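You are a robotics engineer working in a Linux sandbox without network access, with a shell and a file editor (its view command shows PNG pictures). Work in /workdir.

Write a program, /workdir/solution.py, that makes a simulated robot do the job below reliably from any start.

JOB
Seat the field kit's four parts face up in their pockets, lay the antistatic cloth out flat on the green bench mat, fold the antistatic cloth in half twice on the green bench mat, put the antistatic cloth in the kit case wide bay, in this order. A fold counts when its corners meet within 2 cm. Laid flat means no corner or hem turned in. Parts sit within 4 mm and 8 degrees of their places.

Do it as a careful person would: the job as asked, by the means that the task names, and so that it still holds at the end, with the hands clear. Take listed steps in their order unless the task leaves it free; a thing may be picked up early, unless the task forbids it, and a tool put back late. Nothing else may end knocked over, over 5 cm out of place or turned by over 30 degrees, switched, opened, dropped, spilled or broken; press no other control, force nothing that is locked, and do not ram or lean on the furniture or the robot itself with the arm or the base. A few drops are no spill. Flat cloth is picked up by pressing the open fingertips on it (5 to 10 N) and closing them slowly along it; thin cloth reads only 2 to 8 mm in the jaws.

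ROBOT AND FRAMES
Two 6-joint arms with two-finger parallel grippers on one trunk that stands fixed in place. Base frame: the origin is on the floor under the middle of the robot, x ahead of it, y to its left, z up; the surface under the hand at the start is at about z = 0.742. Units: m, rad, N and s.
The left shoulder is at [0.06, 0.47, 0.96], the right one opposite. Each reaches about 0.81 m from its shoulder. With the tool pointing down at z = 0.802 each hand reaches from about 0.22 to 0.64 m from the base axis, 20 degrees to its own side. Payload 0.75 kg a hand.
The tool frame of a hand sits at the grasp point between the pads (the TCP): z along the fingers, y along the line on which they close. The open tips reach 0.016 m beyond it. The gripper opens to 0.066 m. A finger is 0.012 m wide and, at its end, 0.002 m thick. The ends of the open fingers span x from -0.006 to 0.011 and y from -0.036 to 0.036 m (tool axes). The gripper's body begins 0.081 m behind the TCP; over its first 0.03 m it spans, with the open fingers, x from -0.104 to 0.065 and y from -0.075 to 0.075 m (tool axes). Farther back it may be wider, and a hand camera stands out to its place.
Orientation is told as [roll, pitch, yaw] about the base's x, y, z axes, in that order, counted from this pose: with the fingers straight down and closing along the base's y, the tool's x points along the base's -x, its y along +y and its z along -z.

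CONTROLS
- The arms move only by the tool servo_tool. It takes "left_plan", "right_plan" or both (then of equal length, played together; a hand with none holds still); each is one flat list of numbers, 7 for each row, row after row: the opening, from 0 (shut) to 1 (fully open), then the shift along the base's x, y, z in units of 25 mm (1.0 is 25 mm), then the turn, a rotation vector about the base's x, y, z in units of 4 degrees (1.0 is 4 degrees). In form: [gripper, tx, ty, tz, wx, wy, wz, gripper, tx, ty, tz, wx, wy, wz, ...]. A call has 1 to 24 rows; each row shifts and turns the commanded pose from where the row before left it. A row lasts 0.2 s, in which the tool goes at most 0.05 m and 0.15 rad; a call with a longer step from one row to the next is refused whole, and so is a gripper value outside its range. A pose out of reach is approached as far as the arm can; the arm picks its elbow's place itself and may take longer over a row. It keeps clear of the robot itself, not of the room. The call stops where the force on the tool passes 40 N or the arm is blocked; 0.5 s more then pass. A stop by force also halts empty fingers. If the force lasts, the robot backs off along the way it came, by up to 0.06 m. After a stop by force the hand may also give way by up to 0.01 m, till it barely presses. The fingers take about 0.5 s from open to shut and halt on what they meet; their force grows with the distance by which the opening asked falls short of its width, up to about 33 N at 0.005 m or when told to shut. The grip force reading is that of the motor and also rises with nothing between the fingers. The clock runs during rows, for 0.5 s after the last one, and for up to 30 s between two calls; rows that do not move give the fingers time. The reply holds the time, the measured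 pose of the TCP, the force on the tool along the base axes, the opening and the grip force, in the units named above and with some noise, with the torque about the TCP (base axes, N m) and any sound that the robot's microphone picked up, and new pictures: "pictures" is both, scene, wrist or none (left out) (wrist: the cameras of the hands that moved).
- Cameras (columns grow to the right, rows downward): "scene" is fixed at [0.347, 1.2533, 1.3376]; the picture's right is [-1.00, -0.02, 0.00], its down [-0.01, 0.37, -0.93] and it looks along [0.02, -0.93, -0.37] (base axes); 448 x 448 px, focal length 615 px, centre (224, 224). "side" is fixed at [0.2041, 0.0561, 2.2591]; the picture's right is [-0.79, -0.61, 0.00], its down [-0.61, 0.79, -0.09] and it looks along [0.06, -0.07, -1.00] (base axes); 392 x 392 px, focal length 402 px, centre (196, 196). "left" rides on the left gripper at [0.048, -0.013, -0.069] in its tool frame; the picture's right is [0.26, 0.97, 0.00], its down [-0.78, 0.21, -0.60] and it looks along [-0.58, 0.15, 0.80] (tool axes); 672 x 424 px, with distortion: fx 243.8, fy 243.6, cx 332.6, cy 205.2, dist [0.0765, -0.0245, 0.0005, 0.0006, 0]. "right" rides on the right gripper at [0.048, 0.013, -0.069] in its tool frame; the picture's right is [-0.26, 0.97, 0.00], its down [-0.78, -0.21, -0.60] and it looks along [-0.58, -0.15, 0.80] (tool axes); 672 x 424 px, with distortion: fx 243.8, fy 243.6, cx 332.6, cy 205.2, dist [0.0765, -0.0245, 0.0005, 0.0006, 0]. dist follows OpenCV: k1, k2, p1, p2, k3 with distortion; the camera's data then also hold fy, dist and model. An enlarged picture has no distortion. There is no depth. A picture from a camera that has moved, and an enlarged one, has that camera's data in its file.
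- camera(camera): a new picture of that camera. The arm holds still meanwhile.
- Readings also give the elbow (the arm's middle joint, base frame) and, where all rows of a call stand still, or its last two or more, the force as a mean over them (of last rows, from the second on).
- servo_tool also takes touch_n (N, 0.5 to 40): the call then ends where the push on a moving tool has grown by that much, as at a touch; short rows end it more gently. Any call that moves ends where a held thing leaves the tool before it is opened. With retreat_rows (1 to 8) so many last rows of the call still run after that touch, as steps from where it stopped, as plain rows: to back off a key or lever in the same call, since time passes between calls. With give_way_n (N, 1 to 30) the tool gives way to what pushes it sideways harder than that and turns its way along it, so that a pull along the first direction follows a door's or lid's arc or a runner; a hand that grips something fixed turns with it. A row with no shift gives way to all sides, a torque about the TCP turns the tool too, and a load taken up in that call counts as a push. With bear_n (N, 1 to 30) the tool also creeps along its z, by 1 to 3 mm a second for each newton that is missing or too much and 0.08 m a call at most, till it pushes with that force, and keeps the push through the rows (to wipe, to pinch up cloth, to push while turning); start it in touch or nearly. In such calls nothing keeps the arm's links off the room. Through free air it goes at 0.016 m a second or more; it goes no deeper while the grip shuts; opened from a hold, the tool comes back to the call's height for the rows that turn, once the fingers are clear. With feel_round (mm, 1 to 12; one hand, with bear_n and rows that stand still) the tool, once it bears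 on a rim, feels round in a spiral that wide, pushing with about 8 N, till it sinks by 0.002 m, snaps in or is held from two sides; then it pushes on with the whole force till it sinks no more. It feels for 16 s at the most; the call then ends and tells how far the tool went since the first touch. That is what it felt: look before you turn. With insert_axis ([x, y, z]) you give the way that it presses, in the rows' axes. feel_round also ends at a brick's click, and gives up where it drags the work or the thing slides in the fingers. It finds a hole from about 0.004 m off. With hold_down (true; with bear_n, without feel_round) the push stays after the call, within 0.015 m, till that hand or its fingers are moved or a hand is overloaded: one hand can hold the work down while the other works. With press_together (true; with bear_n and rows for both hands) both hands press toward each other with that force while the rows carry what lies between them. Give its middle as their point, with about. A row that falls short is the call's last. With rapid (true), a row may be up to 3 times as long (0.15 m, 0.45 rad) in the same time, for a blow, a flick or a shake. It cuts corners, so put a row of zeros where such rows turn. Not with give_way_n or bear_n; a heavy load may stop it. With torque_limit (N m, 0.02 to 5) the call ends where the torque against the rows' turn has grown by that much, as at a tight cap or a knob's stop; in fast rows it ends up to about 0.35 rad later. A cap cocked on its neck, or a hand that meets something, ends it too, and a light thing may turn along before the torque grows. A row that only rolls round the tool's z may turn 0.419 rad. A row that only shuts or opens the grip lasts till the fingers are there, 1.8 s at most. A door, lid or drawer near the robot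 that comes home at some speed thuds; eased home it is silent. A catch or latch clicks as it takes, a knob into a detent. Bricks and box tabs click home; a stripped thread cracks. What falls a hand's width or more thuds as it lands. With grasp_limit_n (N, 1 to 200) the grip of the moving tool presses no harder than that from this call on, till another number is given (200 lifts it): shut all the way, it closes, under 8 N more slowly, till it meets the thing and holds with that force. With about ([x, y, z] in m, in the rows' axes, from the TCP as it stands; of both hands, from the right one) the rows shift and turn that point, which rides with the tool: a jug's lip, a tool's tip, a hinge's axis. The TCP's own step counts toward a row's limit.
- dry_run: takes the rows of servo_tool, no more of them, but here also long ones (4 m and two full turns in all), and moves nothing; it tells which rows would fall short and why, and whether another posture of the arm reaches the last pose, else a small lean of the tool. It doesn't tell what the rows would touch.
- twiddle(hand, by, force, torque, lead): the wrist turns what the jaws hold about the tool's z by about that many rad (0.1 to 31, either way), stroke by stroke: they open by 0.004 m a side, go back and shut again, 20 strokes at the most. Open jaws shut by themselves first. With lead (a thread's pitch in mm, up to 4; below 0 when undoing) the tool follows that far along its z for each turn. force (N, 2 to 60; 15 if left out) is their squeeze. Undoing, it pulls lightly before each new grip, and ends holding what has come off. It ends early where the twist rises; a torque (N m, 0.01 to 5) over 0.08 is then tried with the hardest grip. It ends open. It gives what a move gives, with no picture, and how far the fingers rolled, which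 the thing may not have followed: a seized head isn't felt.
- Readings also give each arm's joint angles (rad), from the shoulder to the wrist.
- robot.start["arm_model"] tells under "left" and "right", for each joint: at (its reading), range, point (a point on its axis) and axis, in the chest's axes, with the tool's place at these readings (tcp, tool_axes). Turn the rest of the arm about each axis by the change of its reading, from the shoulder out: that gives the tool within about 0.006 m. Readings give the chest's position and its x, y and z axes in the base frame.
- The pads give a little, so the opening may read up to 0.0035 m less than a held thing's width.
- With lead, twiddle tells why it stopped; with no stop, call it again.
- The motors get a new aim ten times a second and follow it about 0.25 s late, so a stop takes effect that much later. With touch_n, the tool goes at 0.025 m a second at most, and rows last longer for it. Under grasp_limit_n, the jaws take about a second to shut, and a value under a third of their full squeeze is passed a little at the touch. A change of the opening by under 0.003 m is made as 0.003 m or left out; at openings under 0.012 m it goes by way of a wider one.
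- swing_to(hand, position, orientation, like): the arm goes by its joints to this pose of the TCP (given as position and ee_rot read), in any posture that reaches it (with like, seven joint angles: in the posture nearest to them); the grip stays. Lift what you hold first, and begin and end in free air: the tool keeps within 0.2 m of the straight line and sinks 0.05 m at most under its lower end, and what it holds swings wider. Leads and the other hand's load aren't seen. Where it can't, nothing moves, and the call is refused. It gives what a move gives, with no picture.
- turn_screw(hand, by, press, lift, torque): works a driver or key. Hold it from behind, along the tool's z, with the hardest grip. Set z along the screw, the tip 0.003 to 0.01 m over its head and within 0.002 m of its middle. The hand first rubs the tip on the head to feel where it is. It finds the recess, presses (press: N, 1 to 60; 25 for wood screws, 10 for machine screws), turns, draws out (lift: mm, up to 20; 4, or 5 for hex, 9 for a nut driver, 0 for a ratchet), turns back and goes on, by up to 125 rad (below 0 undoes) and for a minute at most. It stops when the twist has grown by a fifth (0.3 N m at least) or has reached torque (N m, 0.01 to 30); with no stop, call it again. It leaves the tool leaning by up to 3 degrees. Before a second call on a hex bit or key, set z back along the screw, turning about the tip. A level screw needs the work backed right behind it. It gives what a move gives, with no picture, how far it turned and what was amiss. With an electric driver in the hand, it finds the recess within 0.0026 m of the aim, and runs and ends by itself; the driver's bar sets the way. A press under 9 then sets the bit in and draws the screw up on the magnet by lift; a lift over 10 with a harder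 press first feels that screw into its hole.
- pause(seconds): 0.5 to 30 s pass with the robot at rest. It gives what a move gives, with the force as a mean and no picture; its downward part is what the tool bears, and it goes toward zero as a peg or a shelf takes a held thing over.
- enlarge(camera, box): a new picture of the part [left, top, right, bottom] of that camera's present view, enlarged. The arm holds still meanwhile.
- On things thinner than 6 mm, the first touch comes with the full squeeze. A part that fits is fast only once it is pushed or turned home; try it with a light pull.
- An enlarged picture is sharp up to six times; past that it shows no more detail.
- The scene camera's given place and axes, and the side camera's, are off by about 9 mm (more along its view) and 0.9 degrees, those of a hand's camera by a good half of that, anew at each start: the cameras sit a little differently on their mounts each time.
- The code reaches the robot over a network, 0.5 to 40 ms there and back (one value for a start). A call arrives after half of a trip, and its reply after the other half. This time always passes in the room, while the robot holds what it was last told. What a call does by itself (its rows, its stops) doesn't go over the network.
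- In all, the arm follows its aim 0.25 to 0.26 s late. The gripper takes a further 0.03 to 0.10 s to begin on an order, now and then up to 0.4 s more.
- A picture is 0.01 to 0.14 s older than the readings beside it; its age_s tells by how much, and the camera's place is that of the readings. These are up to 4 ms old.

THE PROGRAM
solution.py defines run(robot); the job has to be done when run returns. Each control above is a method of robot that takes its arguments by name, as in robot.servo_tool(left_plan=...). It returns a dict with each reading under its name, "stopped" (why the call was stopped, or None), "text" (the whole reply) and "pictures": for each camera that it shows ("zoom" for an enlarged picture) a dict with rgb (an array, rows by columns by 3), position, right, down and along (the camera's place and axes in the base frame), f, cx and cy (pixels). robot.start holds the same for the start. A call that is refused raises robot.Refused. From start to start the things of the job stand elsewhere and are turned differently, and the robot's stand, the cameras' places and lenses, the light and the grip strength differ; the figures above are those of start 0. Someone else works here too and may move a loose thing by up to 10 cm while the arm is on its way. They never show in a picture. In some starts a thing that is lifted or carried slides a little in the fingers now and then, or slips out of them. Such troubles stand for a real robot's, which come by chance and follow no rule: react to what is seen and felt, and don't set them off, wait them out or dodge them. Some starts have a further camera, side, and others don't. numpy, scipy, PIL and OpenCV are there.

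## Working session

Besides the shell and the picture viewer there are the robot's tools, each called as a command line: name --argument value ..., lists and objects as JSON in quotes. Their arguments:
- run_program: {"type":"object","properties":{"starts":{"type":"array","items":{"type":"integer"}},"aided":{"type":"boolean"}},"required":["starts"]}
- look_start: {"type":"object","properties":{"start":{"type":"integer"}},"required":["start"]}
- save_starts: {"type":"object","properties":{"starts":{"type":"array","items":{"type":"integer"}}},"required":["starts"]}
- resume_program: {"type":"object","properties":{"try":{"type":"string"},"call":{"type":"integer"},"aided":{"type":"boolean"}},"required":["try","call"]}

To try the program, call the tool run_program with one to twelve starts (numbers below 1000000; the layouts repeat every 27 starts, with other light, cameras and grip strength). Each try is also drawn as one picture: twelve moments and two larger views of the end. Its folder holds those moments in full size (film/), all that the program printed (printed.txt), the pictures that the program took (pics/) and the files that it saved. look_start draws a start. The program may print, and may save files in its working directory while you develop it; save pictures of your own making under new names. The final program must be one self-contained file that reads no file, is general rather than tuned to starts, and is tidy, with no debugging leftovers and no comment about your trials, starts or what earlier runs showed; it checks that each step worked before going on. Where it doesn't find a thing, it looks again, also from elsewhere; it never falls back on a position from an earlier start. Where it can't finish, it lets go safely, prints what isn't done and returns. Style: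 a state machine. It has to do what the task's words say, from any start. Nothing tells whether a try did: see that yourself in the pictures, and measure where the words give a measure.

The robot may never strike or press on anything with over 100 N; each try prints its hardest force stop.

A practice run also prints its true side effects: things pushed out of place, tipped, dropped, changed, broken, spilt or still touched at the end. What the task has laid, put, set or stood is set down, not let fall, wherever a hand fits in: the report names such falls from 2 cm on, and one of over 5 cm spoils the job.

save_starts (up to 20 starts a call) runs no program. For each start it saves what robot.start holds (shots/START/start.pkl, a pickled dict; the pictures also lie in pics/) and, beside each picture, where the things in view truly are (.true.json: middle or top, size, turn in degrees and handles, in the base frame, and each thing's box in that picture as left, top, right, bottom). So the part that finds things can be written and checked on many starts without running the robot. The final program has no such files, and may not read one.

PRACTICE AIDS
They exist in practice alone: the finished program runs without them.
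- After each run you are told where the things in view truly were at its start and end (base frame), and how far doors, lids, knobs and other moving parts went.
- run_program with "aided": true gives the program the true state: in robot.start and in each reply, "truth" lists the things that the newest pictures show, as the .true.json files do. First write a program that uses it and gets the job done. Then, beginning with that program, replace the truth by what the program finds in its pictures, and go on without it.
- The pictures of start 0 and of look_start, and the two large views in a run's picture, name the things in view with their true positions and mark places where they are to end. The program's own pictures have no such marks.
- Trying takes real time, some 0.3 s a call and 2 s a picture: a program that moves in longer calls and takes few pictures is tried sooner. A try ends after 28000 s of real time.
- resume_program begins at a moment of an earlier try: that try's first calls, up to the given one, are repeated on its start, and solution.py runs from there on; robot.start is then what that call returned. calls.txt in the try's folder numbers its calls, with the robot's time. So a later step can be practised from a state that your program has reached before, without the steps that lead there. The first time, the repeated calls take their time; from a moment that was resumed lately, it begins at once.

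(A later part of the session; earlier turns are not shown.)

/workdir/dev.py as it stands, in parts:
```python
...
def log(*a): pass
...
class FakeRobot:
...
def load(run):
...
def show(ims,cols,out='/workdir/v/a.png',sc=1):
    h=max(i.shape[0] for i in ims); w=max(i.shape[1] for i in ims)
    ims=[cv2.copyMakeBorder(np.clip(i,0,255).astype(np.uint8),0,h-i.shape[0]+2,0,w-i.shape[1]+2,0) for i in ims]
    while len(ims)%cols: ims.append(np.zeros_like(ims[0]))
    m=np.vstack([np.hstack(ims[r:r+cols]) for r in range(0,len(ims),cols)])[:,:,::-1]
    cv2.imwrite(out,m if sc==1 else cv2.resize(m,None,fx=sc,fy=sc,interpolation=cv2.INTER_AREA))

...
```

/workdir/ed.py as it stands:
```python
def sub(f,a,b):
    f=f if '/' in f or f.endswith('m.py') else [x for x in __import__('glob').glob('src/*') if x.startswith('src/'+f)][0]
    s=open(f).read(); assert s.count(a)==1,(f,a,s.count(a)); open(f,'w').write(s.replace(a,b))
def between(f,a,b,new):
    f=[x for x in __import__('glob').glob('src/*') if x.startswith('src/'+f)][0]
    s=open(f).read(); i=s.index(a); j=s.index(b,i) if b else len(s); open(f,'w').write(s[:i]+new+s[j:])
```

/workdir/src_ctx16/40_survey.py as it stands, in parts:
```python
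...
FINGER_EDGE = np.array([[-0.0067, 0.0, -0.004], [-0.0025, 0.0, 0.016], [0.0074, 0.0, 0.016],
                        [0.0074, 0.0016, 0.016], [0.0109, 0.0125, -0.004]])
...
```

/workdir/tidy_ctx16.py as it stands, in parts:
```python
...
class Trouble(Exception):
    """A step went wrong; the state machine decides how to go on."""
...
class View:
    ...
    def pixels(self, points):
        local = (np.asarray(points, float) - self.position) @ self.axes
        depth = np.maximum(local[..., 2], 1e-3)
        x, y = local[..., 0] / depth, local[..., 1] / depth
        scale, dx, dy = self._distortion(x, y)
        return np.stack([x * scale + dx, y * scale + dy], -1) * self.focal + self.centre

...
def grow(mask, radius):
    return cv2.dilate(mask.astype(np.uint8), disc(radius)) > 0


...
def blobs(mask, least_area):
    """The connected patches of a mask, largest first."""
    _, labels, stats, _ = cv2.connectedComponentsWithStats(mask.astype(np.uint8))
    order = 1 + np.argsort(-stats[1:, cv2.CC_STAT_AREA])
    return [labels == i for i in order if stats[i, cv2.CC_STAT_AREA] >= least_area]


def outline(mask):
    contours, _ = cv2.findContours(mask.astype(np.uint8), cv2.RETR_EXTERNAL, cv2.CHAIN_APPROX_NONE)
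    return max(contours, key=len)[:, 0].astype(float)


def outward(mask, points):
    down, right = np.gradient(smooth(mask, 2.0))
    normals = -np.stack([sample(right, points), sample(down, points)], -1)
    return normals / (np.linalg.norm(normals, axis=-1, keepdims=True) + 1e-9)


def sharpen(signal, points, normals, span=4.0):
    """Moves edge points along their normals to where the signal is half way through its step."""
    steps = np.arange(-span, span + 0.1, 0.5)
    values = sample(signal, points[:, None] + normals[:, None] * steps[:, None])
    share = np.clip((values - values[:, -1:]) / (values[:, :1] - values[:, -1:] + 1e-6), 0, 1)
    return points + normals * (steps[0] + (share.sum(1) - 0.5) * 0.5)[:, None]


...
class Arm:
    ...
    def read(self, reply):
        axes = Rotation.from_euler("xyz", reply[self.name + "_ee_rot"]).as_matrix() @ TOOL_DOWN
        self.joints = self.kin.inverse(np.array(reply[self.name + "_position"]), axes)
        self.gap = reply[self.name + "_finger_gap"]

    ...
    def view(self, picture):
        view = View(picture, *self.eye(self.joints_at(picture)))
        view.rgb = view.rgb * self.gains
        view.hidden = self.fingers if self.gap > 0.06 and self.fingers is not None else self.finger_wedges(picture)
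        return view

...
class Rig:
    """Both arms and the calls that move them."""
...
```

run_program --starts '[63,64,65,66,67,68,69,71,72,73,74,75]' --aided true

```text
start 63: the program ran to its end; ended at 621 s after 578 calls; force stops 0; side effects: none; picture: runs/092_start63/film.png
truly, at the start (base frame, m): strap tester middle [0.321, 0.417, 0.757], turned 47.0 degrees; earthing block middle [0.328, 0.28, 0.759], turned -89.0 degrees; fuse pack middle [0.3, 0.185, 0.757], turned 32.0 degrees; cord reel middle [0.316, 0.122, 0.756], turned -90.0 degrees; antistatic cloth middle [0.505, -0.512, 0.76], its own corners [[0.387, -0.538, 0.741], [0.475, -0.454, 0.741], [0.591, -0.569, 0.741], [0.528, -0.66, 0.741]], 30% lying open; green bench mat top [0.501, -0.14, 0.742], turned -90.0 degrees; kit case wide bay top [0.565, 0.222, 0.744], turned -90.0 degrees; kit case middle [0.528, 0.222, 0.753], turned -180.0 degrees
truly, at the end (base frame, m): strap tester middle [0.424, 0.295, 0.765], turned 1.0 degrees; earthing block middle [0.424, 0.238, 0.767], turned -91.0 degrees; fuse pack middle [0.422, 0.197, 0.765], turned -1.0 degrees; cord reel middle [0.422, 0.146, 0.764], turned -29.0 degrees; antistatic cloth middle [0.568, 0.213, 0.748], its own corners [[0.65, 0.124, 0.745], [0.65, 0.126, 0.747], [0.642, 0.121, 0.748], [0.64, 0.135, 0.754]], 26% lying open; green bench mat top [0.501, -0.14, 0.742], turned -90.0 degrees; kit case wide bay top [0.571, 0.219, 0.744], turned -91.0 degrees; red tape gun middle [0.484, 0.545, 0.769], turned 8.0 degrees; shipping carton back bottom flap middle [0.336, 0.785, 0.751], turned to 0.0 degrees (shut 90.0, open 0.0)
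truly, parts that move: shipping carton right bottom flap turns from 90 (shut) to 0 (open) degrees: -0 at the start, -0 to -0 on the way, -0 at the end; shipping carton back bottom flap turns from 90 (shut) to 0 (open) degrees: 0 at the start, 0 to 0 on the way, 0 at the end; shipping carton right wall turns from 90 (shut) to 0 (open) degrees: 2 at the start, 2 to 2 on the way, 2 at the end; shipping carton back wall turns from 90 (shut) to 0 (open) degrees: 178 at the start, 178 to 178 on the way, 178 at the end; shipping carton right top flap turns from 90 (shut) to 0 (open) degrees: -0 at the start, -0 to -0 on the way, -0 at the end; shipping carton back top flap turns from 90 (shut) to 0 (open) degrees: 0 at the start, 0 to 0 on the way, 0 at the end
done
621 P4 h2 d5 h9 F1:[16, 30] E:[5, 7] F2:8/9 BR:15/17 q9,-1:15 q11,3:16 ST:15/17 q14,0:15

start 64: the program ran to its end; ended at 912 s after 792 calls; force stops 2, the hardest at 40 N; side effects: none; picture: runs/092_start64/film.png
truly, at the start (base frame, m): strap tester middle [0.31, 0.347, 0.757], turned 80.0 degrees; earthing block middle [0.334, 0.473, 0.759], turned 82.0 degrees; fuse pack middle [0.463, 0.44, 0.757], turned 136.0 degrees; cord reel middle [0.316, 0.174, 0.756], turned 153.0 degrees; antistatic cloth middle [0.469, -0.418, 0.756], its own corners [[0.344, -0.394, 0.741], [0.481, -0.368, 0.741], [0.533, -0.514, 0.741], [0.419, -0.506, 0.741]], 29% lying open; green bench mat top [0.5, -0.09, 0.742], turned -90.0 degrees; kit case wide bay top [0.565, 0.272, 0.744], turned -90.0 degrees; kit case middle [0.528, 0.272, 0.753], turned -180.0 degrees
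truly, at the end (base frame, m): strap tester middle [0.416, 0.346, 0.765], turned 179.0 degrees; earthing block middle [0.417, 0.288, 0.767], turned 90.0 degrees; fuse pack middle [0.416, 0.247, 0.765], turned -180.0 degrees; cord reel middle [0.417, 0.196, 0.764], turned -163.0 degrees; antistatic cloth middle [0.563, 0.266, 0.748], its own corners [[0.644, 0.178, 0.747], [0.635, 0.189, 0.761], [0.636, 0.175, 0.75], [0.641, 0.179, 0.753]], 26% lying open; green bench mat top [0.5, -0.09, 0.742], turned -90.0 degrees; kit case wide bay top [0.565, 0.272, 0.744], turned -90.0 degrees; red tape gun middle [0.484, 0.595, 0.769], turned 8.0 degrees; kit case middle [0.528, 0.272, 0.753], turned -180.0 degrees
truly, parts that move: shipping carton right wall turns from 90 (shut) to 0 (open) degrees: 2 at the start, 2 to 2 on the way, 2 at the end; shipping carton right top flap turns from 90 (shut) to 0 (open) degrees: -0 at the start, -0 to -0 on the way, -0 at the end; shipping carton right bottom flap turns from 90 (shut) to 0 (open) degrees: -0 at the start, -0 to -0 on the way, -0 at the end; shipping carton back wall turns from 90 (shut) to 0 (open) degrees: 178 at the start, 178 to 178 on the way, 178 at the end; shipping carton back top flap turns from 90 (shut) to 0 (open) degrees: 0 at the start, 0 to 0 on the way, 0 at the end; shipping carton back bottom flap turns from 90 (shut) to 0 (open) degrees: 0 at the start, 0 to 0 on the way, 0 at the end
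done
912 P4 h2 d3 k4 h8 k4 h7 h9 b9 F1:[2, 8] E:[4, 10] F2:8/16 BR:17/22 q11,0:17 q10,1:15 ST:14/20 q11,0:14

start 65: the program ran to its end; ended at 1009 s after 897 calls; force stops 0; side effects: none; picture: runs/092_start65/film.png
truly, at the start (base frame, m): strap tester middle [0.33, 0.26, 0.757], turned -84.0 degrees; earthing block middle [0.341, 0.45, 0.759], turned -131.0 degrees; fuse pack middle [0.316, 0.361, 0.757], turned -65.0 degrees; cord reel middle [0.305, 0.181, 0.756], turned 57.0 degrees; antistatic cloth middle [0.458, -0.533, 0.76], its own corners [[0.358, -0.523, 0.741], [0.457, -0.471, 0.741], [0.497, -0.631, 0.741], [0.423, -0.649, 0.764]], 28% lying open; green bench mat top [0.5, -0.09, 0.742], turned -90.0 degrees; kit case wide bay top [0.565, 0.272, 0.744], turned -90.0 degrees; kit case middle [0.528, 0.272, 0.753], turned -180.0 degrees
truly, at the end (base frame, m): strap tester middle [0.416, 0.347, 0.765], turned 0.0 degrees; earthing block middle [0.416, 0.289, 0.767], turned -90.0 degrees; fuse pack middle [0.416, 0.247, 0.765], turned 0.0 degrees; cord reel middle [0.416, 0.198, 0.764], turned 101.0 degrees; antistatic cloth middle [0.559, 0.262, 0.749], its own corners [[0.625, 0.172, 0.752], [0.646, 0.187, 0.753], [0.625, 0.165, 0.751], [0.626, 0.172, 0.751]], 26% lying open; green bench mat top [0.5, -0.09, 0.742], turned -90.0 degrees; kit case wide bay top [0.565, 0.272, 0.744], turned -90.0 degrees; red tape gun middle [0.484, 0.595, 0.769], turned 8.0 degrees
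truly, parts that move: shipping carton right bottom flap turns from 90 (shut) to 0 (open) degrees: -0 at the start, -0 to -0 on the way, -0 at the end; shipping carton right wall turns from 90 (shut) to 0 (open) degrees: 2 at the start, 2 to 2 on the way, 2 at the end; shipping carton back bottom flap turns from 90 (shut) to 0 (open) degrees: 0 at the start, 0 to 0 on the way, 0 at the end; shipping carton back wall turns from 90 (shut) to 0 (open) degrees: 178 at the start, 178 to 178 on the way, 178 at the end; shipping carton right top flap turns from 90 (shut) to 0 (open) degrees: -0 at the start, -0 to -0 on the way, -0 at the end; shipping carton back top flap turns from 90 (shut) to 0 (open) degrees: 0 at the start, 0 to 0 on the way, 0 at the end
seat_part: the strap tester isn't where it was
done
1009 P5 h2 d3 k3 d3 h9 b9 F1:[23, 33] E:[9, 22] F2:18/18 BR:13/13 q11,2:13 q16,7:16 ST:16/16 q16,5:16 SQ:20/20 q17,-8:20 SQ:33/33 q15,-7:33 q16,-4:33 ST:36/36 q17,-6:36 SQ:44/44 q11,-6:44 SQ:46/46 q4,1:46 ST:30/30 q9,-4:30

start 66: the program ran to its end; ended at 895 s after 795 calls; force stops 0; side effects: none; picture: runs/092_start66/film.png
truly, at the start (base frame, m): strap tester middle [0.32, 0.197, 0.757], turned -82.0 degrees; earthing block middle [0.335, 0.269, 0.759], turned -113.0 degrees; fuse pack middle [0.312, 0.35, 0.757], turned -10.0 degrees; cord reel middle [0.311, 0.121, 0.756], turned -88.0 degrees; antistatic cloth middle [0.438, -0.51, 0.757], its own corners [[0.334, -0.463, 0.741], [0.451, -0.441, 0.741], [0.49, -0.614, 0.741], [0.452, -0.535, 0.778]], 24% lying open; green bench mat top [0.5, -0.14, 0.742], turned -90.0 degrees; kit case wide bay top [0.565, 0.222, 0.744], turned -90.0 degrees; kit case middle [0.528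, 0.222, 0.753], turned -180.0 degrees
truly, at the end (base frame, m): strap tester middle [0.416, 0.295, 0.765], turned 0.0 degrees; earthing block middle [0.417, 0.236, 0.767], turned -90.0 degrees; fuse pack middle [0.416, 0.195, 0.765], turned 0.0 degrees; cord reel middle [0.418, 0.145, 0.764], turned -42.0 degrees; antistatic cloth middle [0.559, 0.219, 0.748], its own corners [[0.632, 0.125, 0.75], [0.63, 0.132, 0.756], [0.632, 0.126, 0.745], [0.632, 0.126, 0.747]], 26% lying open; green bench mat top [0.5, -0.14, 0.742], turned -90.0 degrees; kit case wide bay top [0.564, 0.221, 0.744], turned -90.0 degrees; red tape gun middle [0.484, 0.545, 0.769], turned 8.0 degrees
truly, parts that move: shipping carton right bottom flap turns from 90 (shut) to 0 (open) degrees: -0 at the start, -0 to -0 on the way, -0 at the end; shipping carton back bottom flap turns from 90 (shut) to 0 (open) degrees: 0 at the start, 0 to 0 on the way, 0 at the end; shipping carton right wall turns from 90 (shut) to 0 (open) degrees: 2 at the start, 2 to 2 on the way, 2 at the end; shipping carton back wall turns from 90 (shut) to 0 (open) degrees: 178 at the start, 178 to 178 on the way, 178 at the end
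done
895 P4 h2 d4 h4 d3 k3 d4 s3 d4 h9 F1:[14, 26] E:[2, 7] F2:6/10 BR:8/12 q3,0:8 q3,0:7 ST:7/13 q7,0:7

start 67: the program ran to its end; ended at 1408 s after 1167 calls; force stops 0; side effects: none; picture: runs/092_start67/film.png
truly, at the start (base frame, m): strap tester middle [0.311, 0.242, 0.757], turned -88.0 degrees; earthing block middle [0.332, 0.414, 0.759], turned -90.0 degrees; fuse pack middle [0.299, 0.345, 0.757], turned -122.0 degrees; cord reel middle [0.316, 0.172, 0.756], turned -90.0 degrees; antistatic cloth middle [0.479, -0.472, 0.757], its own corners [[0.373, -0.465, 0.741], [0.496, -0.429, 0.741], [0.53, -0.574, 0.741], [0.436, -0.572, 0.747]], 28% lying open; green bench mat top [0.5, -0.09, 0.742], turned -90.0 degrees; kit case wide bay top [0.565, 0.272, 0.744], turned -90.0 degrees; kit case middle [0.528, 0.272, 0.753], turned -180.0 degrees
truly, at the end (base frame, m): strap tester middle [0.416, 0.348, 0.765], turned 0.0 degrees; earthing block middle [0.416, 0.29, 0.767], turned -91.0 degrees; fuse pack middle [0.416, 0.248, 0.765], turned 180.0 degrees; cord reel middle [0.416, 0.198, 0.764], turned -42.0 degrees; antistatic cloth middle [0.567, 0.262, 0.749], its own corners [[0.64, 0.176, 0.762], [0.648, 0.18, 0.745], [0.642, 0.177, 0.745], [0.646, 0.179, 0.746]], 25% lying open; green bench mat top [0.5, -0.09, 0.742], turned -90.0 degrees; kit case wide bay top [0.565, 0.273, 0.744], turned -90.0 degrees; red tape gun middle [0.484, 0.595, 0.769], turned 8.0 degrees
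truly, parts that move: shipping carton right bottom flap turns from 90 (shut) to 0 (open) degrees: -0 at the start, -0 to -0 on the way, -0 at the end; shipping carton right wall turns from 90 (shut) to 0 (open) degrees: 2 at the start, 2 to 2 on the way, 2 at the end; shipping carton back bottom flap turns from 90 (shut) to 0 (open) degrees: 0 at the start, 0 to 0 on the way, 0 at the end; shipping carton back wall turns from 90 (shut) to 0 (open) degrees: 178 at the start, 178 to 178 on the way, 178 at the end; shipping carton right top flap turns from 90 (shut) to 0 (open) degrees: -0 at the start, -0 to -0 on the way, -0 at the end
fold_again: the cloth's edge isn't in view
done
1408 P4 h2 d4 k6 h9 b9 F1:[9, 22] E:[6, 9] f3 u1 d3 h7 h8 h9 b9 h9 F1:[28, 51] E:[6, 16] F2:24/25 BR:19/23 q0,4:19 q0,0:11 ST:9/19 q0,1:9

start 68: the program ran to its end; ended at 1295 s after 1122 calls; force stops 1, the hardest at 41 N; side effects: none; picture: runs/092_start68/film.png
truly, at the start (base frame, m): strap tester middle [0.306, 0.25, 0.757], turned -99.0 degrees; earthing block middle [0.303, 0.337, 0.759], turned -164.0 degrees; fuse pack middle [0.292, 0.463, 0.757], turned -109.0 degrees; cord reel middle [0.316, 0.172, 0.756], turned -90.0 degrees; antistatic cloth middle [0.554, -0.474, 0.758], its own corners [[0.439, -0.484, 0.741], [0.516, -0.416, 0.741], [0.648, -0.538, 0.741], [0.559, -0.508, 0.785]], 30% lying open; green bench mat top [0.5, -0.09, 0.742], turned -90.0 degrees; kit case wide bay top [0.565, 0.272, 0.744], turned -90.0 degrees; kit case middle [0.528, 0.272, 0.753], turned -180.0 degrees
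truly, at the end (base frame, m): strap tester middle [0.416, 0.347, 0.765], turned 0.0 degrees; earthing block middle [0.417, 0.288, 0.767], turned -179.0 degrees; fuse pack middle [0.417, 0.247, 0.765], turned -180.0 degrees; cord reel middle [0.415, 0.198, 0.764], turned -43.0 degrees; antistatic cloth middle [0.564, 0.256, 0.749], its own corners [[0.636, 0.173, 0.751], [0.634, 0.185, 0.764], [0.649, 0.167, 0.745], [0.646, 0.168, 0.747]], 26% lying open; green bench mat top [0.5, -0.09, 0.742], turned -90.0 degrees; kit case wide bay top [0.565, 0.272, 0.744], turned -90.0 degrees; red tape gun middle [0.484, 0.595, 0.769], turned 8.0 degrees
truly, parts that move: shipping carton right bottom flap turns from 90 (shut) to 0 (open) degrees: -0 at the start, -0 to -0 on the way, -0 at the end; shipping carton right wall turns from 90 (shut) to 0 (open) degrees: 2 at the start, 2 to 2 on the way, 2 at the end; shipping carton back bottom flap turns from 90 (shut) to 0 (open) degrees: 0 at the start, 0 to 0 on the way, 0 at the end; shipping carton back wall turns from 90 (shut) to 0 (open) degrees: 178 at the start, 178 to 178 on the way, 178 at the end; shipping carton right top flap turns from 90 (shut) to 0 (open) degrees: -0 at the start, -0 to -0 on the way, -0 at the end; shipping carton back top flap turns from 90 (shut) to 0 (open) degrees: 0 at the start, 0 to 0 on the way, 0 at the end
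done
1295 P4 h2 d2 d3 k5 h9 F1:[12, 13] E:[8, 9] F2:7/10 BR:8/11 u3 d5 d4 h7 h9 h9 F1:[24, 36] E:[7, 15] F2:13/20 BR:17/25 q4,3:17 q10,5:22 ST:23/30 q15,2:23

start 69: the program ran to its end; ended at 918 s after 782 calls; force stops 2, the hardest at 40 N; side effects: none; picture: runs/092_start69/film.png
truly, at the start (base frame, m): strap tester middle [0.433, 0.44, 0.757], turned 127.0 degrees; earthing block middle [0.303, 0.289, 0.759], turned -92.0 degrees; fuse pack middle [0.315, 0.428, 0.757], turned 168.0 degrees; cord reel middle [0.319, 0.181, 0.756], turned 135.0 degrees; antistatic cloth middle [0.525, -0.394, 0.758], its own corners [[0.406, -0.391, 0.741], [0.524, -0.341, 0.741], [0.601, -0.467, 0.741], [0.533, -0.441, 0.784]], 25% lying open; green bench mat top [0.5, -0.09, 0.742], turned -90.0 degrees; kit case wide bay top [0.565, 0.272, 0.744], turned -90.0 degrees; kit case middle [0.528, 0.272, 0.753], turned -180.0 degrees
truly, at the end (base frame, m): strap tester middle [0.416, 0.347, 0.765], turned 180.0 degrees; earthing block middle [0.417, 0.289, 0.767], turned -90.0 degrees; fuse pack middle [0.417, 0.247, 0.765], turned 180.0 degrees; cord reel middle [0.416, 0.197, 0.764], turned -173.0 degrees; antistatic cloth middle [0.567, 0.27, 0.749], its own corners [[0.66, 0.19, 0.745], [0.635, 0.195, 0.762], [0.639, 0.187, 0.751], [0.657, 0.191, 0.747]], 26% lying open; green bench mat top [0.5, -0.09, 0.742], turned -90.0 degrees; kit case wide bay top [0.565, 0.272, 0.744], turned -90.0 degrees; red tape gun middle [0.484, 0.595, 0.769], turned 8.0 degrees
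truly, parts that move: shipping carton right bottom flap turns from 90 (shut) to 0 (open) degrees: -0 at the start, -0 to -0 on the way, -0 at the end; shipping carton right wall turns from 90 (shut) to 0 (open) degrees: 2 at the start, 2 to 2 on the way, 2 at the end; shipping carton back bottom flap turns from 90 (shut) to 0 (open) degrees: 0 at the start, 0 to 0 on the way, 0 at the end; shipping carton back wall turns from 90 (shut) to 0 (open) degrees: 178 at the start, 178 to 178 on the way, 178 at the end; shipping carton right top flap turns from 90 (shut) to 0 (open) degrees: -0 at the start, -0 to -0 on the way, -0 at the end; shipping carton back top flap turns from 90 (shut) to 0 (open) degrees: 0 at the start, 0 to 0 on the way, 0 at the end
done
918 P4 h2 d3 k6 h9 b8 h9 b9 h8 h9 F1:[27, 31] E:[1, 2] F2:11/22 BR:26/31 q9,7:26 q7,9:23 ST:25/31 q1,11:25

start 71: the program ran to its end; ended at 838 s after 717 calls; force stops 0; side effects: none; picture: runs/092_start71/film.png
truly, at the start (base frame, m): strap tester middle [0.313, 0.3, 0.757], turned -85.0 degrees; earthing block middle [0.413, 0.451, 0.759], turned -77.0 degrees; fuse pack middle [0.301, 0.373, 0.757], turned -8.0 degrees; cord reel middle [0.312, 0.185, 0.756], turned -99.0 degrees; antistatic cloth middle [0.45, -0.503, 0.758], its own corners [[0.319, -0.489, 0.741], [0.443, -0.444, 0.741], [0.526, -0.598, 0.741], [0.433, -0.604, 0.741]], 27% lying open; green bench mat top [0.5, -0.09, 0.742], turned -90.0 degrees; kit case wide bay top [0.565, 0.272, 0.744], turned -90.0 degrees; kit case middle [0.528, 0.272, 0.753], turned -180.0 degrees
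truly, at the end (base frame, m): strap tester middle [0.416, 0.347, 0.765], turned 0.0 degrees; earthing block middle [0.416, 0.29, 0.767], turned -90.0 degrees; fuse pack middle [0.416, 0.248, 0.765], turned 0.0 degrees; cord reel middle [0.416, 0.197, 0.764], turned -48.0 degrees; antistatic cloth middle [0.57, 0.272, 0.749], its own corners [[0.647, 0.191, 0.749], [0.649, 0.195, 0.75], [0.667, 0.2, 0.745], [0.663, 0.2, 0.747]], 26% lying open; green bench mat top [0.5, -0.09, 0.742], turned -90.0 degrees; kit case wide bay top [0.565, 0.272, 0.744], turned -90.0 degrees; red tape gun middle [0.484, 0.595, 0.769], turned 8.0 degrees
truly, parts that move: shipping carton right bottom flap turns from 90 (shut) to 0 (open) degrees: -0 at the start, -0 to -0 on the way, -0 at the end; shipping carton right wall turns from 90 (shut) to 0 (open) degrees: 2 at the start, 2 to 2 on the way, 2 at the end; shipping carton right top flap turns from 90 (shut) to 0 (open) degrees: -0 at the start, -0 to -0 on the way, -0 at the end; shipping carton back wall turns from 90 (shut) to 0 (open) degrees: 178 at the start, 178 to 178 on the way, 178 at the end; shipping carton back bottom flap turns from 90 (shut) to 0 (open) degrees: 0 at the start, 0 to 0 on the way, 0 at the end; shipping carton back top flap turns from 90 (shut) to 0 (open) degrees: 0 at the start, 0 to 0 on the way, 0 at the end
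seat_part: the cord reel isn't where it was
done
838 P5 h2 d3 k3 d3 h5 h9 b9 F1:[16, 22] E:[2, 13] F2:9/9 BR:19/20 q8,7:19 q3,6:20 ST:22/22 q2,10:22

start 72: the program ran to its end; ended at 2202 s after 1856 calls; force stops 0; side effects: none; picture: runs/092_start72/film.png
truly, at the start (base frame, m): strap tester middle [0.308, 0.228, 0.757], turned -104.0 degrees; earthing block middle [0.322, 0.442, 0.759], turned -69.0 degrees; fuse pack middle [0.337, 0.372, 0.757], turned -119.0 degrees; cord reel middle [0.325, 0.155, 0.756], turned 120.0 degrees; antistatic cloth middle [0.444, -0.499, 0.756], its own corners [[0.314, -0.501, 0.741], [0.42, -0.44, 0.741], [0.522, -0.579, 0.741], [0.445, -0.599, 0.744]], 28% lying open; green bench mat top [0.501, -0.09, 0.742], turned -90.0 degrees; kit case wide bay top [0.565, 0.272, 0.744], turned -90.0 degrees; kit case middle [0.528, 0.272, 0.753], turned -180.0 degrees
truly, at the end (base frame, m): strap tester middle [0.416, 0.347, 0.765], turned 0.0 degrees; earthing block middle [0.417, 0.288, 0.767], turned -90.0 degrees; fuse pack middle [0.417, 0.247, 0.765], turned -180.0 degrees; cord reel middle [0.416, 0.198, 0.764], turned 164.0 degrees; antistatic cloth middle [0.571, 0.259, 0.748], its own corners [[0.644, 0.164, 0.748], [0.644, 0.169, 0.745], [0.65, 0.181, 0.757], [0.637, 0.168, 0.759]], 26% lying open; green bench mat top [0.501, -0.09, 0.742], turned -90.0 degrees; kit case wide bay top [0.565, 0.272, 0.744], turned -90.0 degrees; red tape gun middle [0.484, 0.595, 0.769], turned 8.0 degrees
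truly, parts that move: shipping carton right bottom flap turns from 90 (shut) to 0 (open) degrees: -0 at the start, -0 to -0 on the way, -0 at the end; shipping carton right wall turns from 90 (shut) to 0 (open) degrees: 2 at the start, 2 to 2 on the way, 2 at the end; shipping carton back bottom flap turns from 90 (shut) to 0 (open) degrees: 0 at the start, 0 to 0 on the way, 0 at the end; shipping carton back wall turns from 90 (shut) to 0 (open) degrees: 178 at the start, 178 to 178 on the way, 178 at the end; shipping carton right top flap turns from 90 (shut) to 0 (open) degrees: -0 at the start, -0 to -0 on the way, -0 at the end; shipping carton back top flap turns from 90 (shut) to 0 (open) degrees: 0 at the start, 0 to 0 on the way, 0 at the end
seat_part: the strap tester isn't where it was
done
2202 P5 h2 d3 h8 b9 h9 F1:[18, 35] E:[4, 9] F2:20/21 BR:23/24 q11,-9:23 SQ:32/32 q10,-10:32 SQ:37/37 q0,18:37 q0,21:35 ST:35/36 q0,21:35 SQ:31/31 q11,-8:31 SQ:34/34 q11,-9:34 q17,-4:31 ST:31/31 q17,-5:31 SQ:37/37 q11,-19:37 SQ:47/47 q0,14:47 ST:37/37 q21,-22:37 ST:64/64 d3 d3 k5 s4 k2 d3 k4 k4 s4 h8 h9 h9 h9 b9 h9 F1:[22, 37] E:[11, 23] F2:6/14 BR:7/13 q4,0:7 q10,-4:13 ST:18/20 q16,-9:18

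start 73: the program ran to its end; ended at 794 s after 711 calls; force stops 0; side effects: none; picture: runs/092_start73/film.png
truly, at the start (base frame, m): strap tester middle [0.308, 0.267, 0.757], turned 107.0 degrees; earthing block middle [0.325, 0.346, 0.759], turned 73.0 degrees; fuse pack middle [0.438, 0.433, 0.757], turned 172.0 degrees; cord reel middle [0.303, 0.174, 0.756], turned -107.0 degrees; antistatic cloth middle [0.487, -0.506, 0.758], its own corners [[0.384, -0.493, 0.741], [0.492, -0.459, 0.741], [0.542, -0.602, 0.741], [0.462, -0.61, 0.741]], 25% lying open; green bench mat top [0.5, -0.09, 0.742], turned -90.0 degrees; kit case wide bay top [0.565, 0.272, 0.744], turned -90.0 degrees; kit case middle [0.528, 0.272, 0.753], turned -180.0 degrees
truly, at the end (base frame, m): strap tester middle [0.414, 0.345, 0.765], turned 179.0 degrees; earthing block middle [0.413, 0.286, 0.767], turned 90.0 degrees; fuse pack middle [0.414, 0.245, 0.765], turned -180.0 degrees; cord reel middle [0.414, 0.194, 0.764], turned -67.0 degrees; antistatic cloth middle [0.561, 0.264, 0.748], its own corners [[0.637, 0.185, 0.755], [0.634, 0.173, 0.751], [0.629, 0.167, 0.748], [0.632, 0.174, 0.758]], 26% lying open; green bench mat top [0.5, -0.09, 0.742], turned -90.0 degrees; kit case wide bay top [0.562, 0.27, 0.744], turned -90.0 degrees; red tape gun middle [0.484, 0.595, 0.769], turned 8.0 degrees; kit case middle [0.525, 0.27, 0.753], turned 180.0 degrees
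truly, parts that move: shipping carton right bottom flap turns from 90 (shut) to 0 (open) degrees: -0 at the start, -0 to -0 on the way, -0 at the end; shipping carton right wall turns from 90 (shut) to 0 (open) degrees: 2 at the start, 2 to 2 on the way, 2 at the end; shipping carton right top flap turns from 90 (shut) to 0 (open) degrees: -0 at the start, -0 to -0 on the way, -0 at the end; shipping carton back wall turns from 90 (shut) to 0 (open) degrees: 178 at the start, 178 to 178 on the way, 178 at the end; shipping carton back top flap turns from 90 (shut) to 0 (open) degrees: 0 at the start, 0 to 0 on the way, 0 at the end; shipping carton back bottom flap turns from 90 (shut) to 0 (open) degrees: 0 at the start, 0 to 0 on the way, 0 at the end
seat_part: the fuse pack isn't where it was
done
794 P5 h2 d3 d4 k6 h9 b9 F1:[18, 30] E:[6, 9] F2:9/11 BR:8/10 q4,0:8 q14,-1:14 ST:20/21 q19,-4:20

start 74: the program ran to its end; ended at 1604 s after 1348 calls; force stops 0; side effects: none; picture: runs/092_start74/film.png
truly, at the start (base frame, m): strap tester middle [0.322, 0.195, 0.757], turned -92.0 degrees; earthing block middle [0.295, 0.272, 0.759], turned -55.0 degrees; fuse pack middle [0.299, 0.373, 0.757], turned 107.0 degrees; cord reel middle [0.297, 0.135, 0.756], turned -95.0 degrees; antistatic cloth middle [0.451, -0.492, 0.757], its own corners [[0.338, -0.521, 0.741], [0.444, -0.442, 0.741], [0.536, -0.563, 0.741], [0.442, -0.655, 0.741]], 32% lying open; green bench mat top [0.501, -0.14, 0.742], turned -90.0 degrees; kit case wide bay top [0.565, 0.222, 0.744], turned -90.0 degrees; kit case middle [0.528, 0.222, 0.753], turned -180.0 degrees
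truly, at the end (base frame, m): strap tester middle [0.416, 0.297, 0.765], turned 0.0 degrees; earthing block middle [0.416, 0.238, 0.767], turned 0.0 degrees; fuse pack middle [0.417, 0.197, 0.765], turned -180.0 degrees; cord reel middle [0.418, 0.147, 0.764], turned -37.0 degrees; antistatic cloth middle [0.565, 0.205, 0.748], its own corners [[0.64, 0.115, 0.748], [0.643, 0.116, 0.748], [0.643, 0.129, 0.754], [0.644, 0.115, 0.747]], 25% lying open; green bench mat top [0.501, -0.14, 0.742], turned -90.0 degrees; kit case wide bay top [0.565, 0.222, 0.744], turned -90.0 degrees; red tape gun middle [0.484, 0.545, 0.769], turned 8.0 degrees; shipping carton back bottom flap middle [0.336, 0.785, 0.751], turned to 0.0 degrees (shut 90.0, open 0.0)
truly, parts that move: shipping carton right bottom flap turns from 90 (shut) to 0 (open) degrees: -0 at the start, -0 to -0 on the way, -0 at the end; shipping carton back bottom flap turns from 90 (shut) to 0 (open) degrees: 0 at the start, 0 to 0 on the way, 0 at the end; shipping carton right wall turns from 90 (shut) to 0 (open) degrees: 2 at the start, 2 to 2 on the way, 2 at the end; shipping carton back wall turns from 90 (shut) to 0 (open) degrees: 178 at the start, 178 to 178 on the way, 178 at the end
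seat_part: the strap tester slipped out of the fingers
seat_part: the earthing block isn't where it was
spread: the cloth slipped out of a hand
done
1604 P6 h3 d4 h7 h8 h9 b9 F1:[9, 19] E:[9, 9] F2:7/10 BR:13/16 q6,4:13 q14,-1:22 ST:16/17 q18,11:23 ST:23/25 ST:100/100 d4 k4 h5 s3 h7 h9 b9 F1:[21, 28] E:[4, 9] F2:8/9 BR:9/11 q7,0:9 q10,-2:10 ST:14/16 q14,-4:14

start 75: the program ran to its end; ended at 155 s after 162 calls; force stops 0; side effects: none; picture: runs/092_start75/film.png
truly, at the start (base frame, m): strap tester middle [0.325, 0.282, 0.757], turned -80.0 degrees; earthing block middle [0.39, 0.448, 0.759], turned 42.0 degrees; fuse pack middle [0.322, 0.362, 0.757], turned -1.0 degrees; cord reel middle [0.311, 0.203, 0.756], turned -166.0 degrees; antistatic cloth middle [0.443, -0.431, 0.759], its own corners [[0.315, -0.424, 0.741], [0.45, -0.376, 0.741], [0.51, -0.525, 0.741], [0.421, -0.514, 0.759]], 24% lying open; green bench mat top [0.5, -0.09, 0.742], turned -90.0 degrees; kit case wide bay top [0.565, 0.272, 0.744], turned -90.0 degrees; kit case middle [0.528, 0.272, 0.753], turned -180.0 degrees
truly, at the end (base frame, m): strap tester middle [0.325, 0.282, 0.757], turned -80.0 degrees; earthing block middle [0.39, 0.448, 0.759], turned 42.0 degrees; fuse pack middle [0.322, 0.362, 0.757], turned -1.0 degrees; cord reel middle [0.311, 0.203, 0.756], turned -166.0 degrees; antistatic cloth middle [0.443, -0.431, 0.759], its own corners [[0.315, -0.424, 0.741], [0.45, -0.376, 0.741], [0.51, -0.525, 0.741], [0.421, -0.514, 0.759]], 24% lying open; green bench mat top [0.5, -0.09, 0.742], turned -90.0 degrees; kit case wide bay top [0.565, 0.272, 0.744], turned -90.0 degrees; red tape gun middle [0.484, 0.595, 0.769], turned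 8.0 degrees
truly, parts that move: shipping carton right bottom flap turns from 90 (shut) to 0 (open) degrees: -0 at the start, -0 to -0 on the way, -0 at the end
calibrate: the fingers' outline in the right camera isn't clear
calibrate: the fingers' outline in the right camera isn't clear
calibrate: the fingers' outline in the right camera isn't clear
calibrate: the fingers' outline in the right camera isn't clear
not done: seating the parts, laying the cloth flat, folding it once, folding it again, stowing it
155
```

```bash
cd /workdir; python sy2.py 092 63 64 65 66 67 68 69 71 72 73 74; for s in 63 64 65 66 67 68 69 71 72 73 74 75; do grep real runs/092_start$s/log.txt; done | tr '\n' ' '; nproc
```

```text
63 F2 2,-6 -4,-4 2,-2 | BR(s18 g7) 2,-1 -3,7 6,13 q9,-1 q11,3 | ST(s29 g4) 1,0 -3,7 10,10 q14,0
64 F2 2,0 -2,3 5,3 | BR(s22 g9) 3,2 0,8 12,12 q11,0 q10,1 | ST(s21 g9) 0,3 -3,7 10,9 q11,0
65 F2 -2,9 3,-6 5,-1 | BR(s24 g4) -1,11 8,3 9,6 q11,2 q16,7 | ST(s28 g4) -3,12 10,7 11,8 q16,5 | SQ -14,13 -1,8 0,8 q17,-8 | SQ -27,18 -13,14 -12,14 q15,-7 q16,-4 | ST(s23 g7) -31,15 -17,12 -15,12 q17,-6 | SQ -39,19 -27,15 -30,17 q11,-6 | SQ -42,18 -36,18 -38,21 q4,1 | ST(s25 g2) -22,20 -15,19 -15,20 q9,-4
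66 F2 1,-1 -1,-2 1,2 | BR(s23 g7) 1,0 -1,-1 1,5 q3,0 q3,0 | ST(s25 g6) 0,0 0,0 5,2 q7,0
67 F2 -5,2 -1,-1 -23,4 | BR(s28 g3) -5,5 -1,2 -16,10 q0,4 q0,0 | ST(s40 g4) -3,5 -1,1 -4,7 q0,1
68 F2 -3,0 -5,4 0,0 | BR(s31 g8) -1,2 -4,5 1,0 | F2 -2,3 -2,12 1,11 | BR(s22 g9) -2,5 -2,15 5,15 q4,3 q10,5 | ST(s32 g3) 0,3 5,13 17,15 q15,2
69 F2 2,0 -2,8 6,8 | BR(s24 g4) 2,1 1,20 12,23 q9,7 q7,9 | ST(s28 g3) 1,2 -2,21 5,24 q1,11
71 F2 1,3 -2,6 4,2 | BR(s31 g3) 1,3 -1,19 6,15 q8,7 q3,6 | ST(s32 g4) 0,3 -6,20 -2,18 q2,10
72 F2 3,-1 -9,14 -1,2 | BR(s29 g4) 2,0 -9,20 2,16 q11,-9 | SQ 1,1 -17,26 -7,24 q10,-10 | SQ 0,2 -23,28 -16,29 q0,18 q0,21 | ST(s26 g4) 0,2 -21,28 -12,31 q0,21 | SQ 0,-2 -23,19 -12,18 q11,-8 | SQ -1,-2 -25,21 -12,17 q11,-9 q17,-4 | ST(s26 g4) 0,0 -19,24 -1,22 q17,-5 | SQ -1,-1 -27,24 -14,11 q11,-19 | SQ -3,0 -36,30 -29,24 q0,14 | ST(s21 g7) -4,1 -24,27 -3,18 q21,-22 | ST(s1 g3) 6,29 -34,-19 -17,-17 | F2 -3,-2 -2,2 -5,2 | BR(s27 g9) -3,-2 -2,4 0,0 q4,0 q10,-4 | ST(s30 g3) -4,0 -1,6 12,-5 q16,-9
73 F2 -6,5 -8,2 -5,3 | BR(s32 g8) -4,6 -5,3 -2,3 q4,0 q14,-1 | ST(s25 g7) -6,4 0,2 12,-1 q19,-4
74 F2 -3,0 -7,1 -4,2 | BR(s32 g7) -2,2 -4,12 1,12 q6,4 q14,-1 | ST(s37 g3) -1,7 -1,16 4,15 q18,11 | ST(s24 g4) 1,8 5,16 15,16 | ST(s6 g4) 2,23 8,51 35,93 | F2 -1,3 1,0 0,7 | BR(s21 g4) -1,4 1,1 5,6 q7,0 q10,-2 | ST(s30 g3) 0,3 0,1 13,1 q14,-4
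578 t621 real 1688.2044 792 t912 real 2525.3464 897 t1009 real 2891.0719 795 t895 real 2496.2849 1167 t1408 real 3717.908 1122 t1295 real 3560.6813 782 t918 real 2531.1691 717 t838 real 2318.2428 1856 t2202 real 4788.8946 711 t794 real 2105.399 1348 t1604 real 4047.7603 162 t155 real 200.0619 2
```

```bash
cd /workdir; cat src/40_survey.py; sh lg.sh 092_start75 . 150 | head -12
```

```text
# ---------------------------------------------------------------- calibration

BENCH_HEIGHT = 0.742
MAT_HALF = np.array([0.228, 0.218])
MAT_THICKNESS = 0.002
FINGER_EDGE = np.array([[-0.0067, 0.0, -0.004], [-0.0025, 0.0, 0.016], [0.0074, 0.0, 0.016],
                        [0.0074, 0.0016, 0.016], [0.0109, 0.0125, -0.004]])
SIDES = np.array([[1.0, 0.0], [0.0, 1.0], [-1.0, 0.0], [0.0, -1.0]])
SURVEY_POSTURES = [(0.38, 0.1, 1.29, 0.0, -0.15), (0.50, 0.2, 1.21, -0.5, 0.0), (0.42, -0.25, 1.13, 0.5, 0.0),
                   (0.52, -0.3, 1.2, 0.2, -0.1), (0.55, -0.05, 1.12, -0.4, 0.4), (0.45, 0.15, 1.1, -0.9, 0.1)]


class Mat(Frame):
    """The bench mat: its place, the height of its top and its edges as seen from the robot."""

    def __init__(self, x, y, yaw, level):
        super().__init__(x, y, yaw)
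        self.level, self.case = level, None
        (self.near, self.right), (self.far, self.left) = self.centre - MAT_HALF, self.centre + MAT_HALF


def find_camera_mount(arm, pictures):
    """Where the hand's camera sits, from the open fingers, which stay dark in all its pictures."""
    bright = np.median([picture["rgb"].max(-1) for picture in pictures], 0).astype(np.float32)
    view = View(pictures[0], *arm.told_mount)
    fingers = blobs(bright < (np.percentile(bright, 10) + np.median(bright[:120])) / 2, 3000)[:2]
    if len(fingers) < 2:
        raise Trouble("the fingers don't show in the %s camera" % arm.name)
    arm.fingers = grow(fingers[0] | fingers[1], 4)
    fingers.sort(key=lambda mask: np.nonzero(mask)[1].mean())
    tips, edges, models = [], [], []
    for mask, side in zip(fingers, (-1, 1)):
        edge = outline(mask)
        tips.append(edge[np.argmax(edge @ (view.pixels([0, 0, 0.06]) - np.argwhere(mask).mean(0)[::-1]))])
        edge = edge[np.linalg.norm(edge - tips[-1], axis=1) < 50]
        edges.append(sharpen(bright, edge, outward(mask, edge), 3.0))
        models.append((FINGER_EDGE + [0, arm.gap / 2, 0]) * [1, side, 1])

    def tip_errors(shift):
        return (view.pixels(np.array([model[2] for model in models]) - shift) - tips).ravel()

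    def edge_errors(shift):
        return np.concatenate([distance_to_path(edge, view.pixels(model - shift)) for edge, model in zip(edges, models)])

    rough = least_squares(tip_errors, np.zeros(3), x_scale=0.001)
    fine = least_squares(edge_errors, rough.x, x_scale=0.001, loss="soft_l1")
    if np.median(fine.fun) > 1.5:
        raise Trouble("the fingers' outline in the %s camera isn't clear" % arm.name)
    return arm.told_mount[0] + fine.x


def calibrate(pictures, height):
    """Fits both arms' joint offsets and the mat's place to the mat's border in all pictures."""
    arms = list(pictures)
    seats, sightings = {}, []
    for arm in arms:
        arm.gains = white_balance([picture["rgb"].astype(np.float32) for picture in pictures[arm]])
        seats[arm] = find_camera_mount(arm, pictures[arm])
        for picture in pictures[arm]:
            view = arm.view(picture)
            points, along = mat_border(view)
            ground = view.on_level(points, height)
            tangent = (view.on_level(points + along, height) - ground)[:, :2]
            sightings.append((arm, arm.joints_at(picture), view.rays(points), ground[:, :2],
                              np.arctan2(tangent[:, 1], tangent[:, 0])))
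    ground, angles = np.vstack([s[3] for s in sightings]), np.concatenate([s[4] for s in sightings])
    if len(ground) < 200:
        raise Trouble("too little of the mat's border is seen")
    yaw = np.angle(np.exp(4j * angles).sum()) / 4
    centre = np.percentile(ground, [5, 95], axis=0).mean(0)
    sides = [np.round((s[4] - yaw) / (np.pi / 2) + 1).astype(int) % 4 for s in sightings]
    first = np.r_[centre, yaw, height, MAT_HALF, np.zeros(18)]
    spread = np.r_[1.0, 1.0, 1.0, 0.004, 0.001, 0.001, np.tile([0.02, 0.015, 0.02, 0.05, 0.04, 0.06] + [0.008] * 3, 2)]

    def apply(numbers):
        for arm, own in zip(arms, numbers[6:].reshape(2, 9)):
            arm.offsets, twist = own[:6].copy(), turn(own[6:])
            arm.mount = arm.TIP + twist @ (seats[arm] - arm.TIP), twist @ arm.told_mount[1]

    def errors(numbers):
        apply(numbers)
        mat, found = Frame(*numbers[:3]), []
        for (arm, joints, rays, _, _), side in zip(sightings, sides):
            eye, axes = arm.eye(joints)
            points = meet_level(eye, rays @ axes.T, numbers[3])
            beyond = (mat.to_local(points)[:, :2] * SIDES[side]).sum(1) - numbers[4:6][side % 2]
            found.append(beyond * 240 / np.linalg.norm(points - eye, axis=1))
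        return np.concatenate(found)

    numbers = first
    for scale in (20.0, 4.0, 1.0):
        def weighed(x):
            found = errors(x)
            return np.r_[np.sign(found) * scale * np.sqrt(np.log1p((found / scale) ** 2)), 3 * (x - first) / spread]
        numbers = least_squares(weighed, numbers, x_scale=np.minimum(spread, 0.02), max_nfev=15).x
    found = abs(errors(numbers))
    if np.mean(found < 2.0) < 0.7:
        raise Trouble("the pictures of the mat don't agree")
    return Mat(*numbers[:4])


def parked(arm):
    return np.array([0.27, 0.5 * arm.side, 1.05]), tool_axes(0.0)


def hanging_from(wrist, axes, arm):
    """The pose whose wrist is at the given point."""
    return wrist + axes[:, 2] * (arm.kin.hand + TIP_LENGTH), axes


def survey(rig, nudge=0.0):
    """Views the mat from several postures of each arm and calibrates on it."""
    border = []
    for arm in rig.arms:
        view = rig.look(arm)
        border.append(view.on_level(mat_border(view)[0], BENCH_HEIGHT)[:, :2])
    border = np.vstack(border)
    centre = np.percentile(border, [5, 95], axis=0).mean(0) if len(border) > 20 else np.array([0.5, 0.0])
    pictures = {}
    for arm, other in (rig.arms[::-1], rig.arms):
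        pictures[arm], paths = [], {other: [parked(other)]}
        arm.opening = FULL_OPENING
        for radius, swing, height, twist, tilt in SURVEY_POSTURES:
            bearing = arm.bearing(centre) - arm.side * (swing + nudge)
            wrist = at(arm.kin.shoulder[:2] + radius * direction(bearing), height)
            yaw = (heading(centre - wrist[:2]) + bearing) / 2 - arm.side * twist
            rig.move({**paths, arm: [hanging_from(wrist, tool_axes(yaw, tilt), arm)]})
            pictures[arm].append(rig.picture(arm))
            paths = {}
    return calibrate(pictures, BENCH_HEIGHT)
0 t0 STATE calibrate
40 t37 TROUBLE the fingers' outline in the right camera isn't clear
40 t37 STATE calibrate
80 t75 TROUBLE the fingers' outline in the right camera isn't clear
80 t75 STATE calibrate
120 t113 TROUBLE the fingers' outline in the right camera isn't clear
120 t113 STATE calibrate
160 t151 TROUBLE the fingers' outline in the right camera isn't clear
162 t155 real 200.0
```

```bash
cd /workdir; cat > t2.py <<'E'
from dev import *
L,rig,V,extra=load('092_start75'); arm=rig.right
pictures=[r['pictures']['right'] for n,kw,r in L[:40] if n=='camera' and kw['camera']=='right'][1:]
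bright=np.median([p["rgb"].max(-1) for p in pictures],0).astype(np.float32)
th=(np.percentile(bright,10)+np.median(bright[:120]))/2; print(len(pictures),th,np.percentile(bright,10),np.median(bright[:120]))
show([np.dstack([bright]*3),np.dstack([(bright<th)*255.]*3)]+[p['rgb'] for p in pictures[:2]],2,sc=0.8)
E
python t2.py
```

```text
6 91.75 21.0 162.5
```

View /workdir/v/a.png

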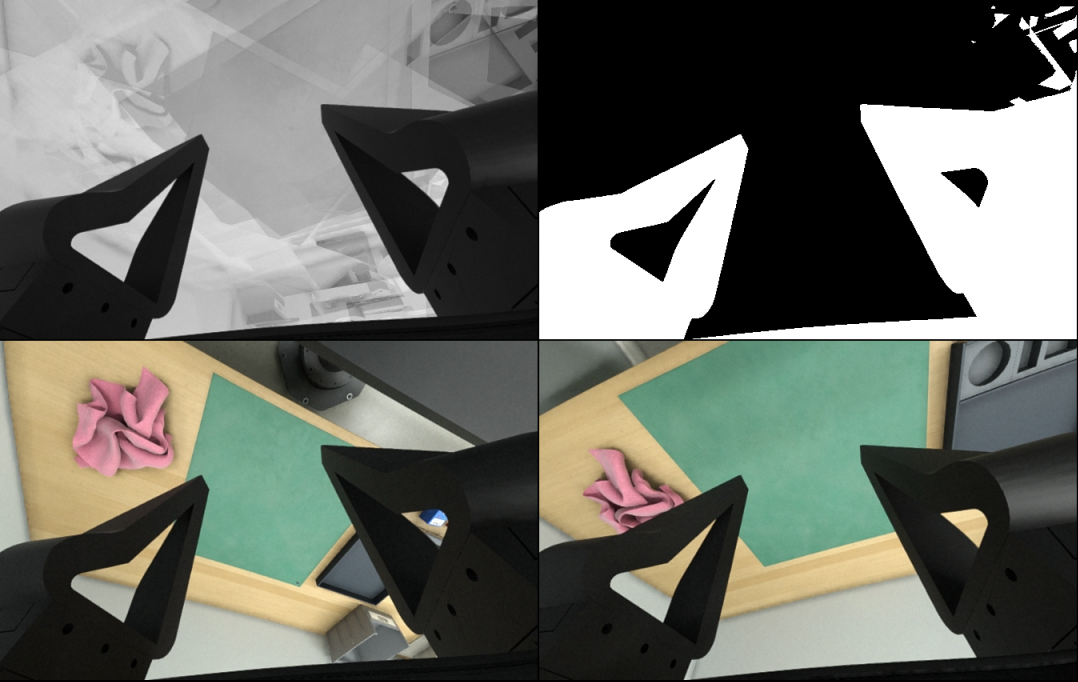

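```bash
cd /workdir; cat > t.py <<'E'
from ed import *
between('40','    fingers = blobs(bright <','    def tip_errors','''    dark = blobs(bright < (np.percentile(bright, 10) + np.median(bright[:120])) / 2, 3000)[:2]
    models = [(FINGER_EDGE + [0, arm.gap / 2, 0]) * [1, side, 1] for side in (-1, 1)]
    border = np.vstack([np.zeros((0, 2))] + [outline(mask) for mask in dark])
    fingers, tips, edges = np.any(dark, 0), [], []
    for model in models:
        near = border[np.linalg.norm(border - view.pixels(model[2]), axis=1) < 70]
        if len(near) < 30:
            raise Trouble("the fingers don't show in the %s camera" % arm.name)
        tips.append(near[np.argmax(near @ (view.pixels([0, 0, 0.06]) - view.pixels(model[2] - [0, 0, 0.03])))])
        edge = border[np.linalg.norm(border - tips[-1], axis=1) < 50]
        edges.append(sharpen(bright, edge, outward(fingers, edge), 3.0))
    arm.fingers = grow(fingers, 4)

''')
E
cp src/40_survey.py /tmp/40_old.py; python t.py; cat > t2.py <<'E'
from dev import *
import glob,dev
new=find_camera_mount; ns=dict(vars(dev)); exec(open('/tmp/40_old.py').read(),ns); old=ns['find_camera_mount']
for run in sorted(glob.glob('runs/092_*'))+sorted(glob.glob('runs/088_*')):
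    L,extra=pickle.load(open(run+'/log.pkl','rb')); L=L[:41]
    for n,kw,r in L:
        for p in r['pictures'].values(): p['rgb']=cv2.imdecode(p['rgb'],1)
    rig=Rig(FakeRobot(L[0][2])); out=[]
    for arm in rig.arms:
        pictures=[r['pictures'][arm.name] for n,kw,r in L[:40] if n=='camera' and kw['camera']==arm.name][1:7]
        a=new(arm,pictures)
        try: out.append('%.2f'%(np.linalg.norm(a-old(arm,pictures))*1e3))
        except Trouble: out.append('old fails, shift %s'%((a-arm.told_mount[0])*1e3).round(1))
    print(run[-2:],*out,end=' | ')
E
python t2.py
```

```text
63 0.00 0.00 | 64 0.00 0.01 | 65 0.00 0.00 | 66 0.00 0.00 | 67 0.00 0.00 | 68 0.00 0.00 | 69 0.00 0.00 | 71 0.00 0.00 | 72 0.00 0.02 | 73 0.00 0.00 | 74 0.00 0.00 | 75 0.00 old fails, shift [  0.7   2.9 -13. ] | 52 0.00 0.00 | Traceback (most recent call last):
  File "/workdir/t2.py", line 11, in <module>
    a=new(arm,pictures)
  File "<string>", line 559, in find_camera_mount
dev.Trouble: the fingers' outline in the left camera isn't clear
```

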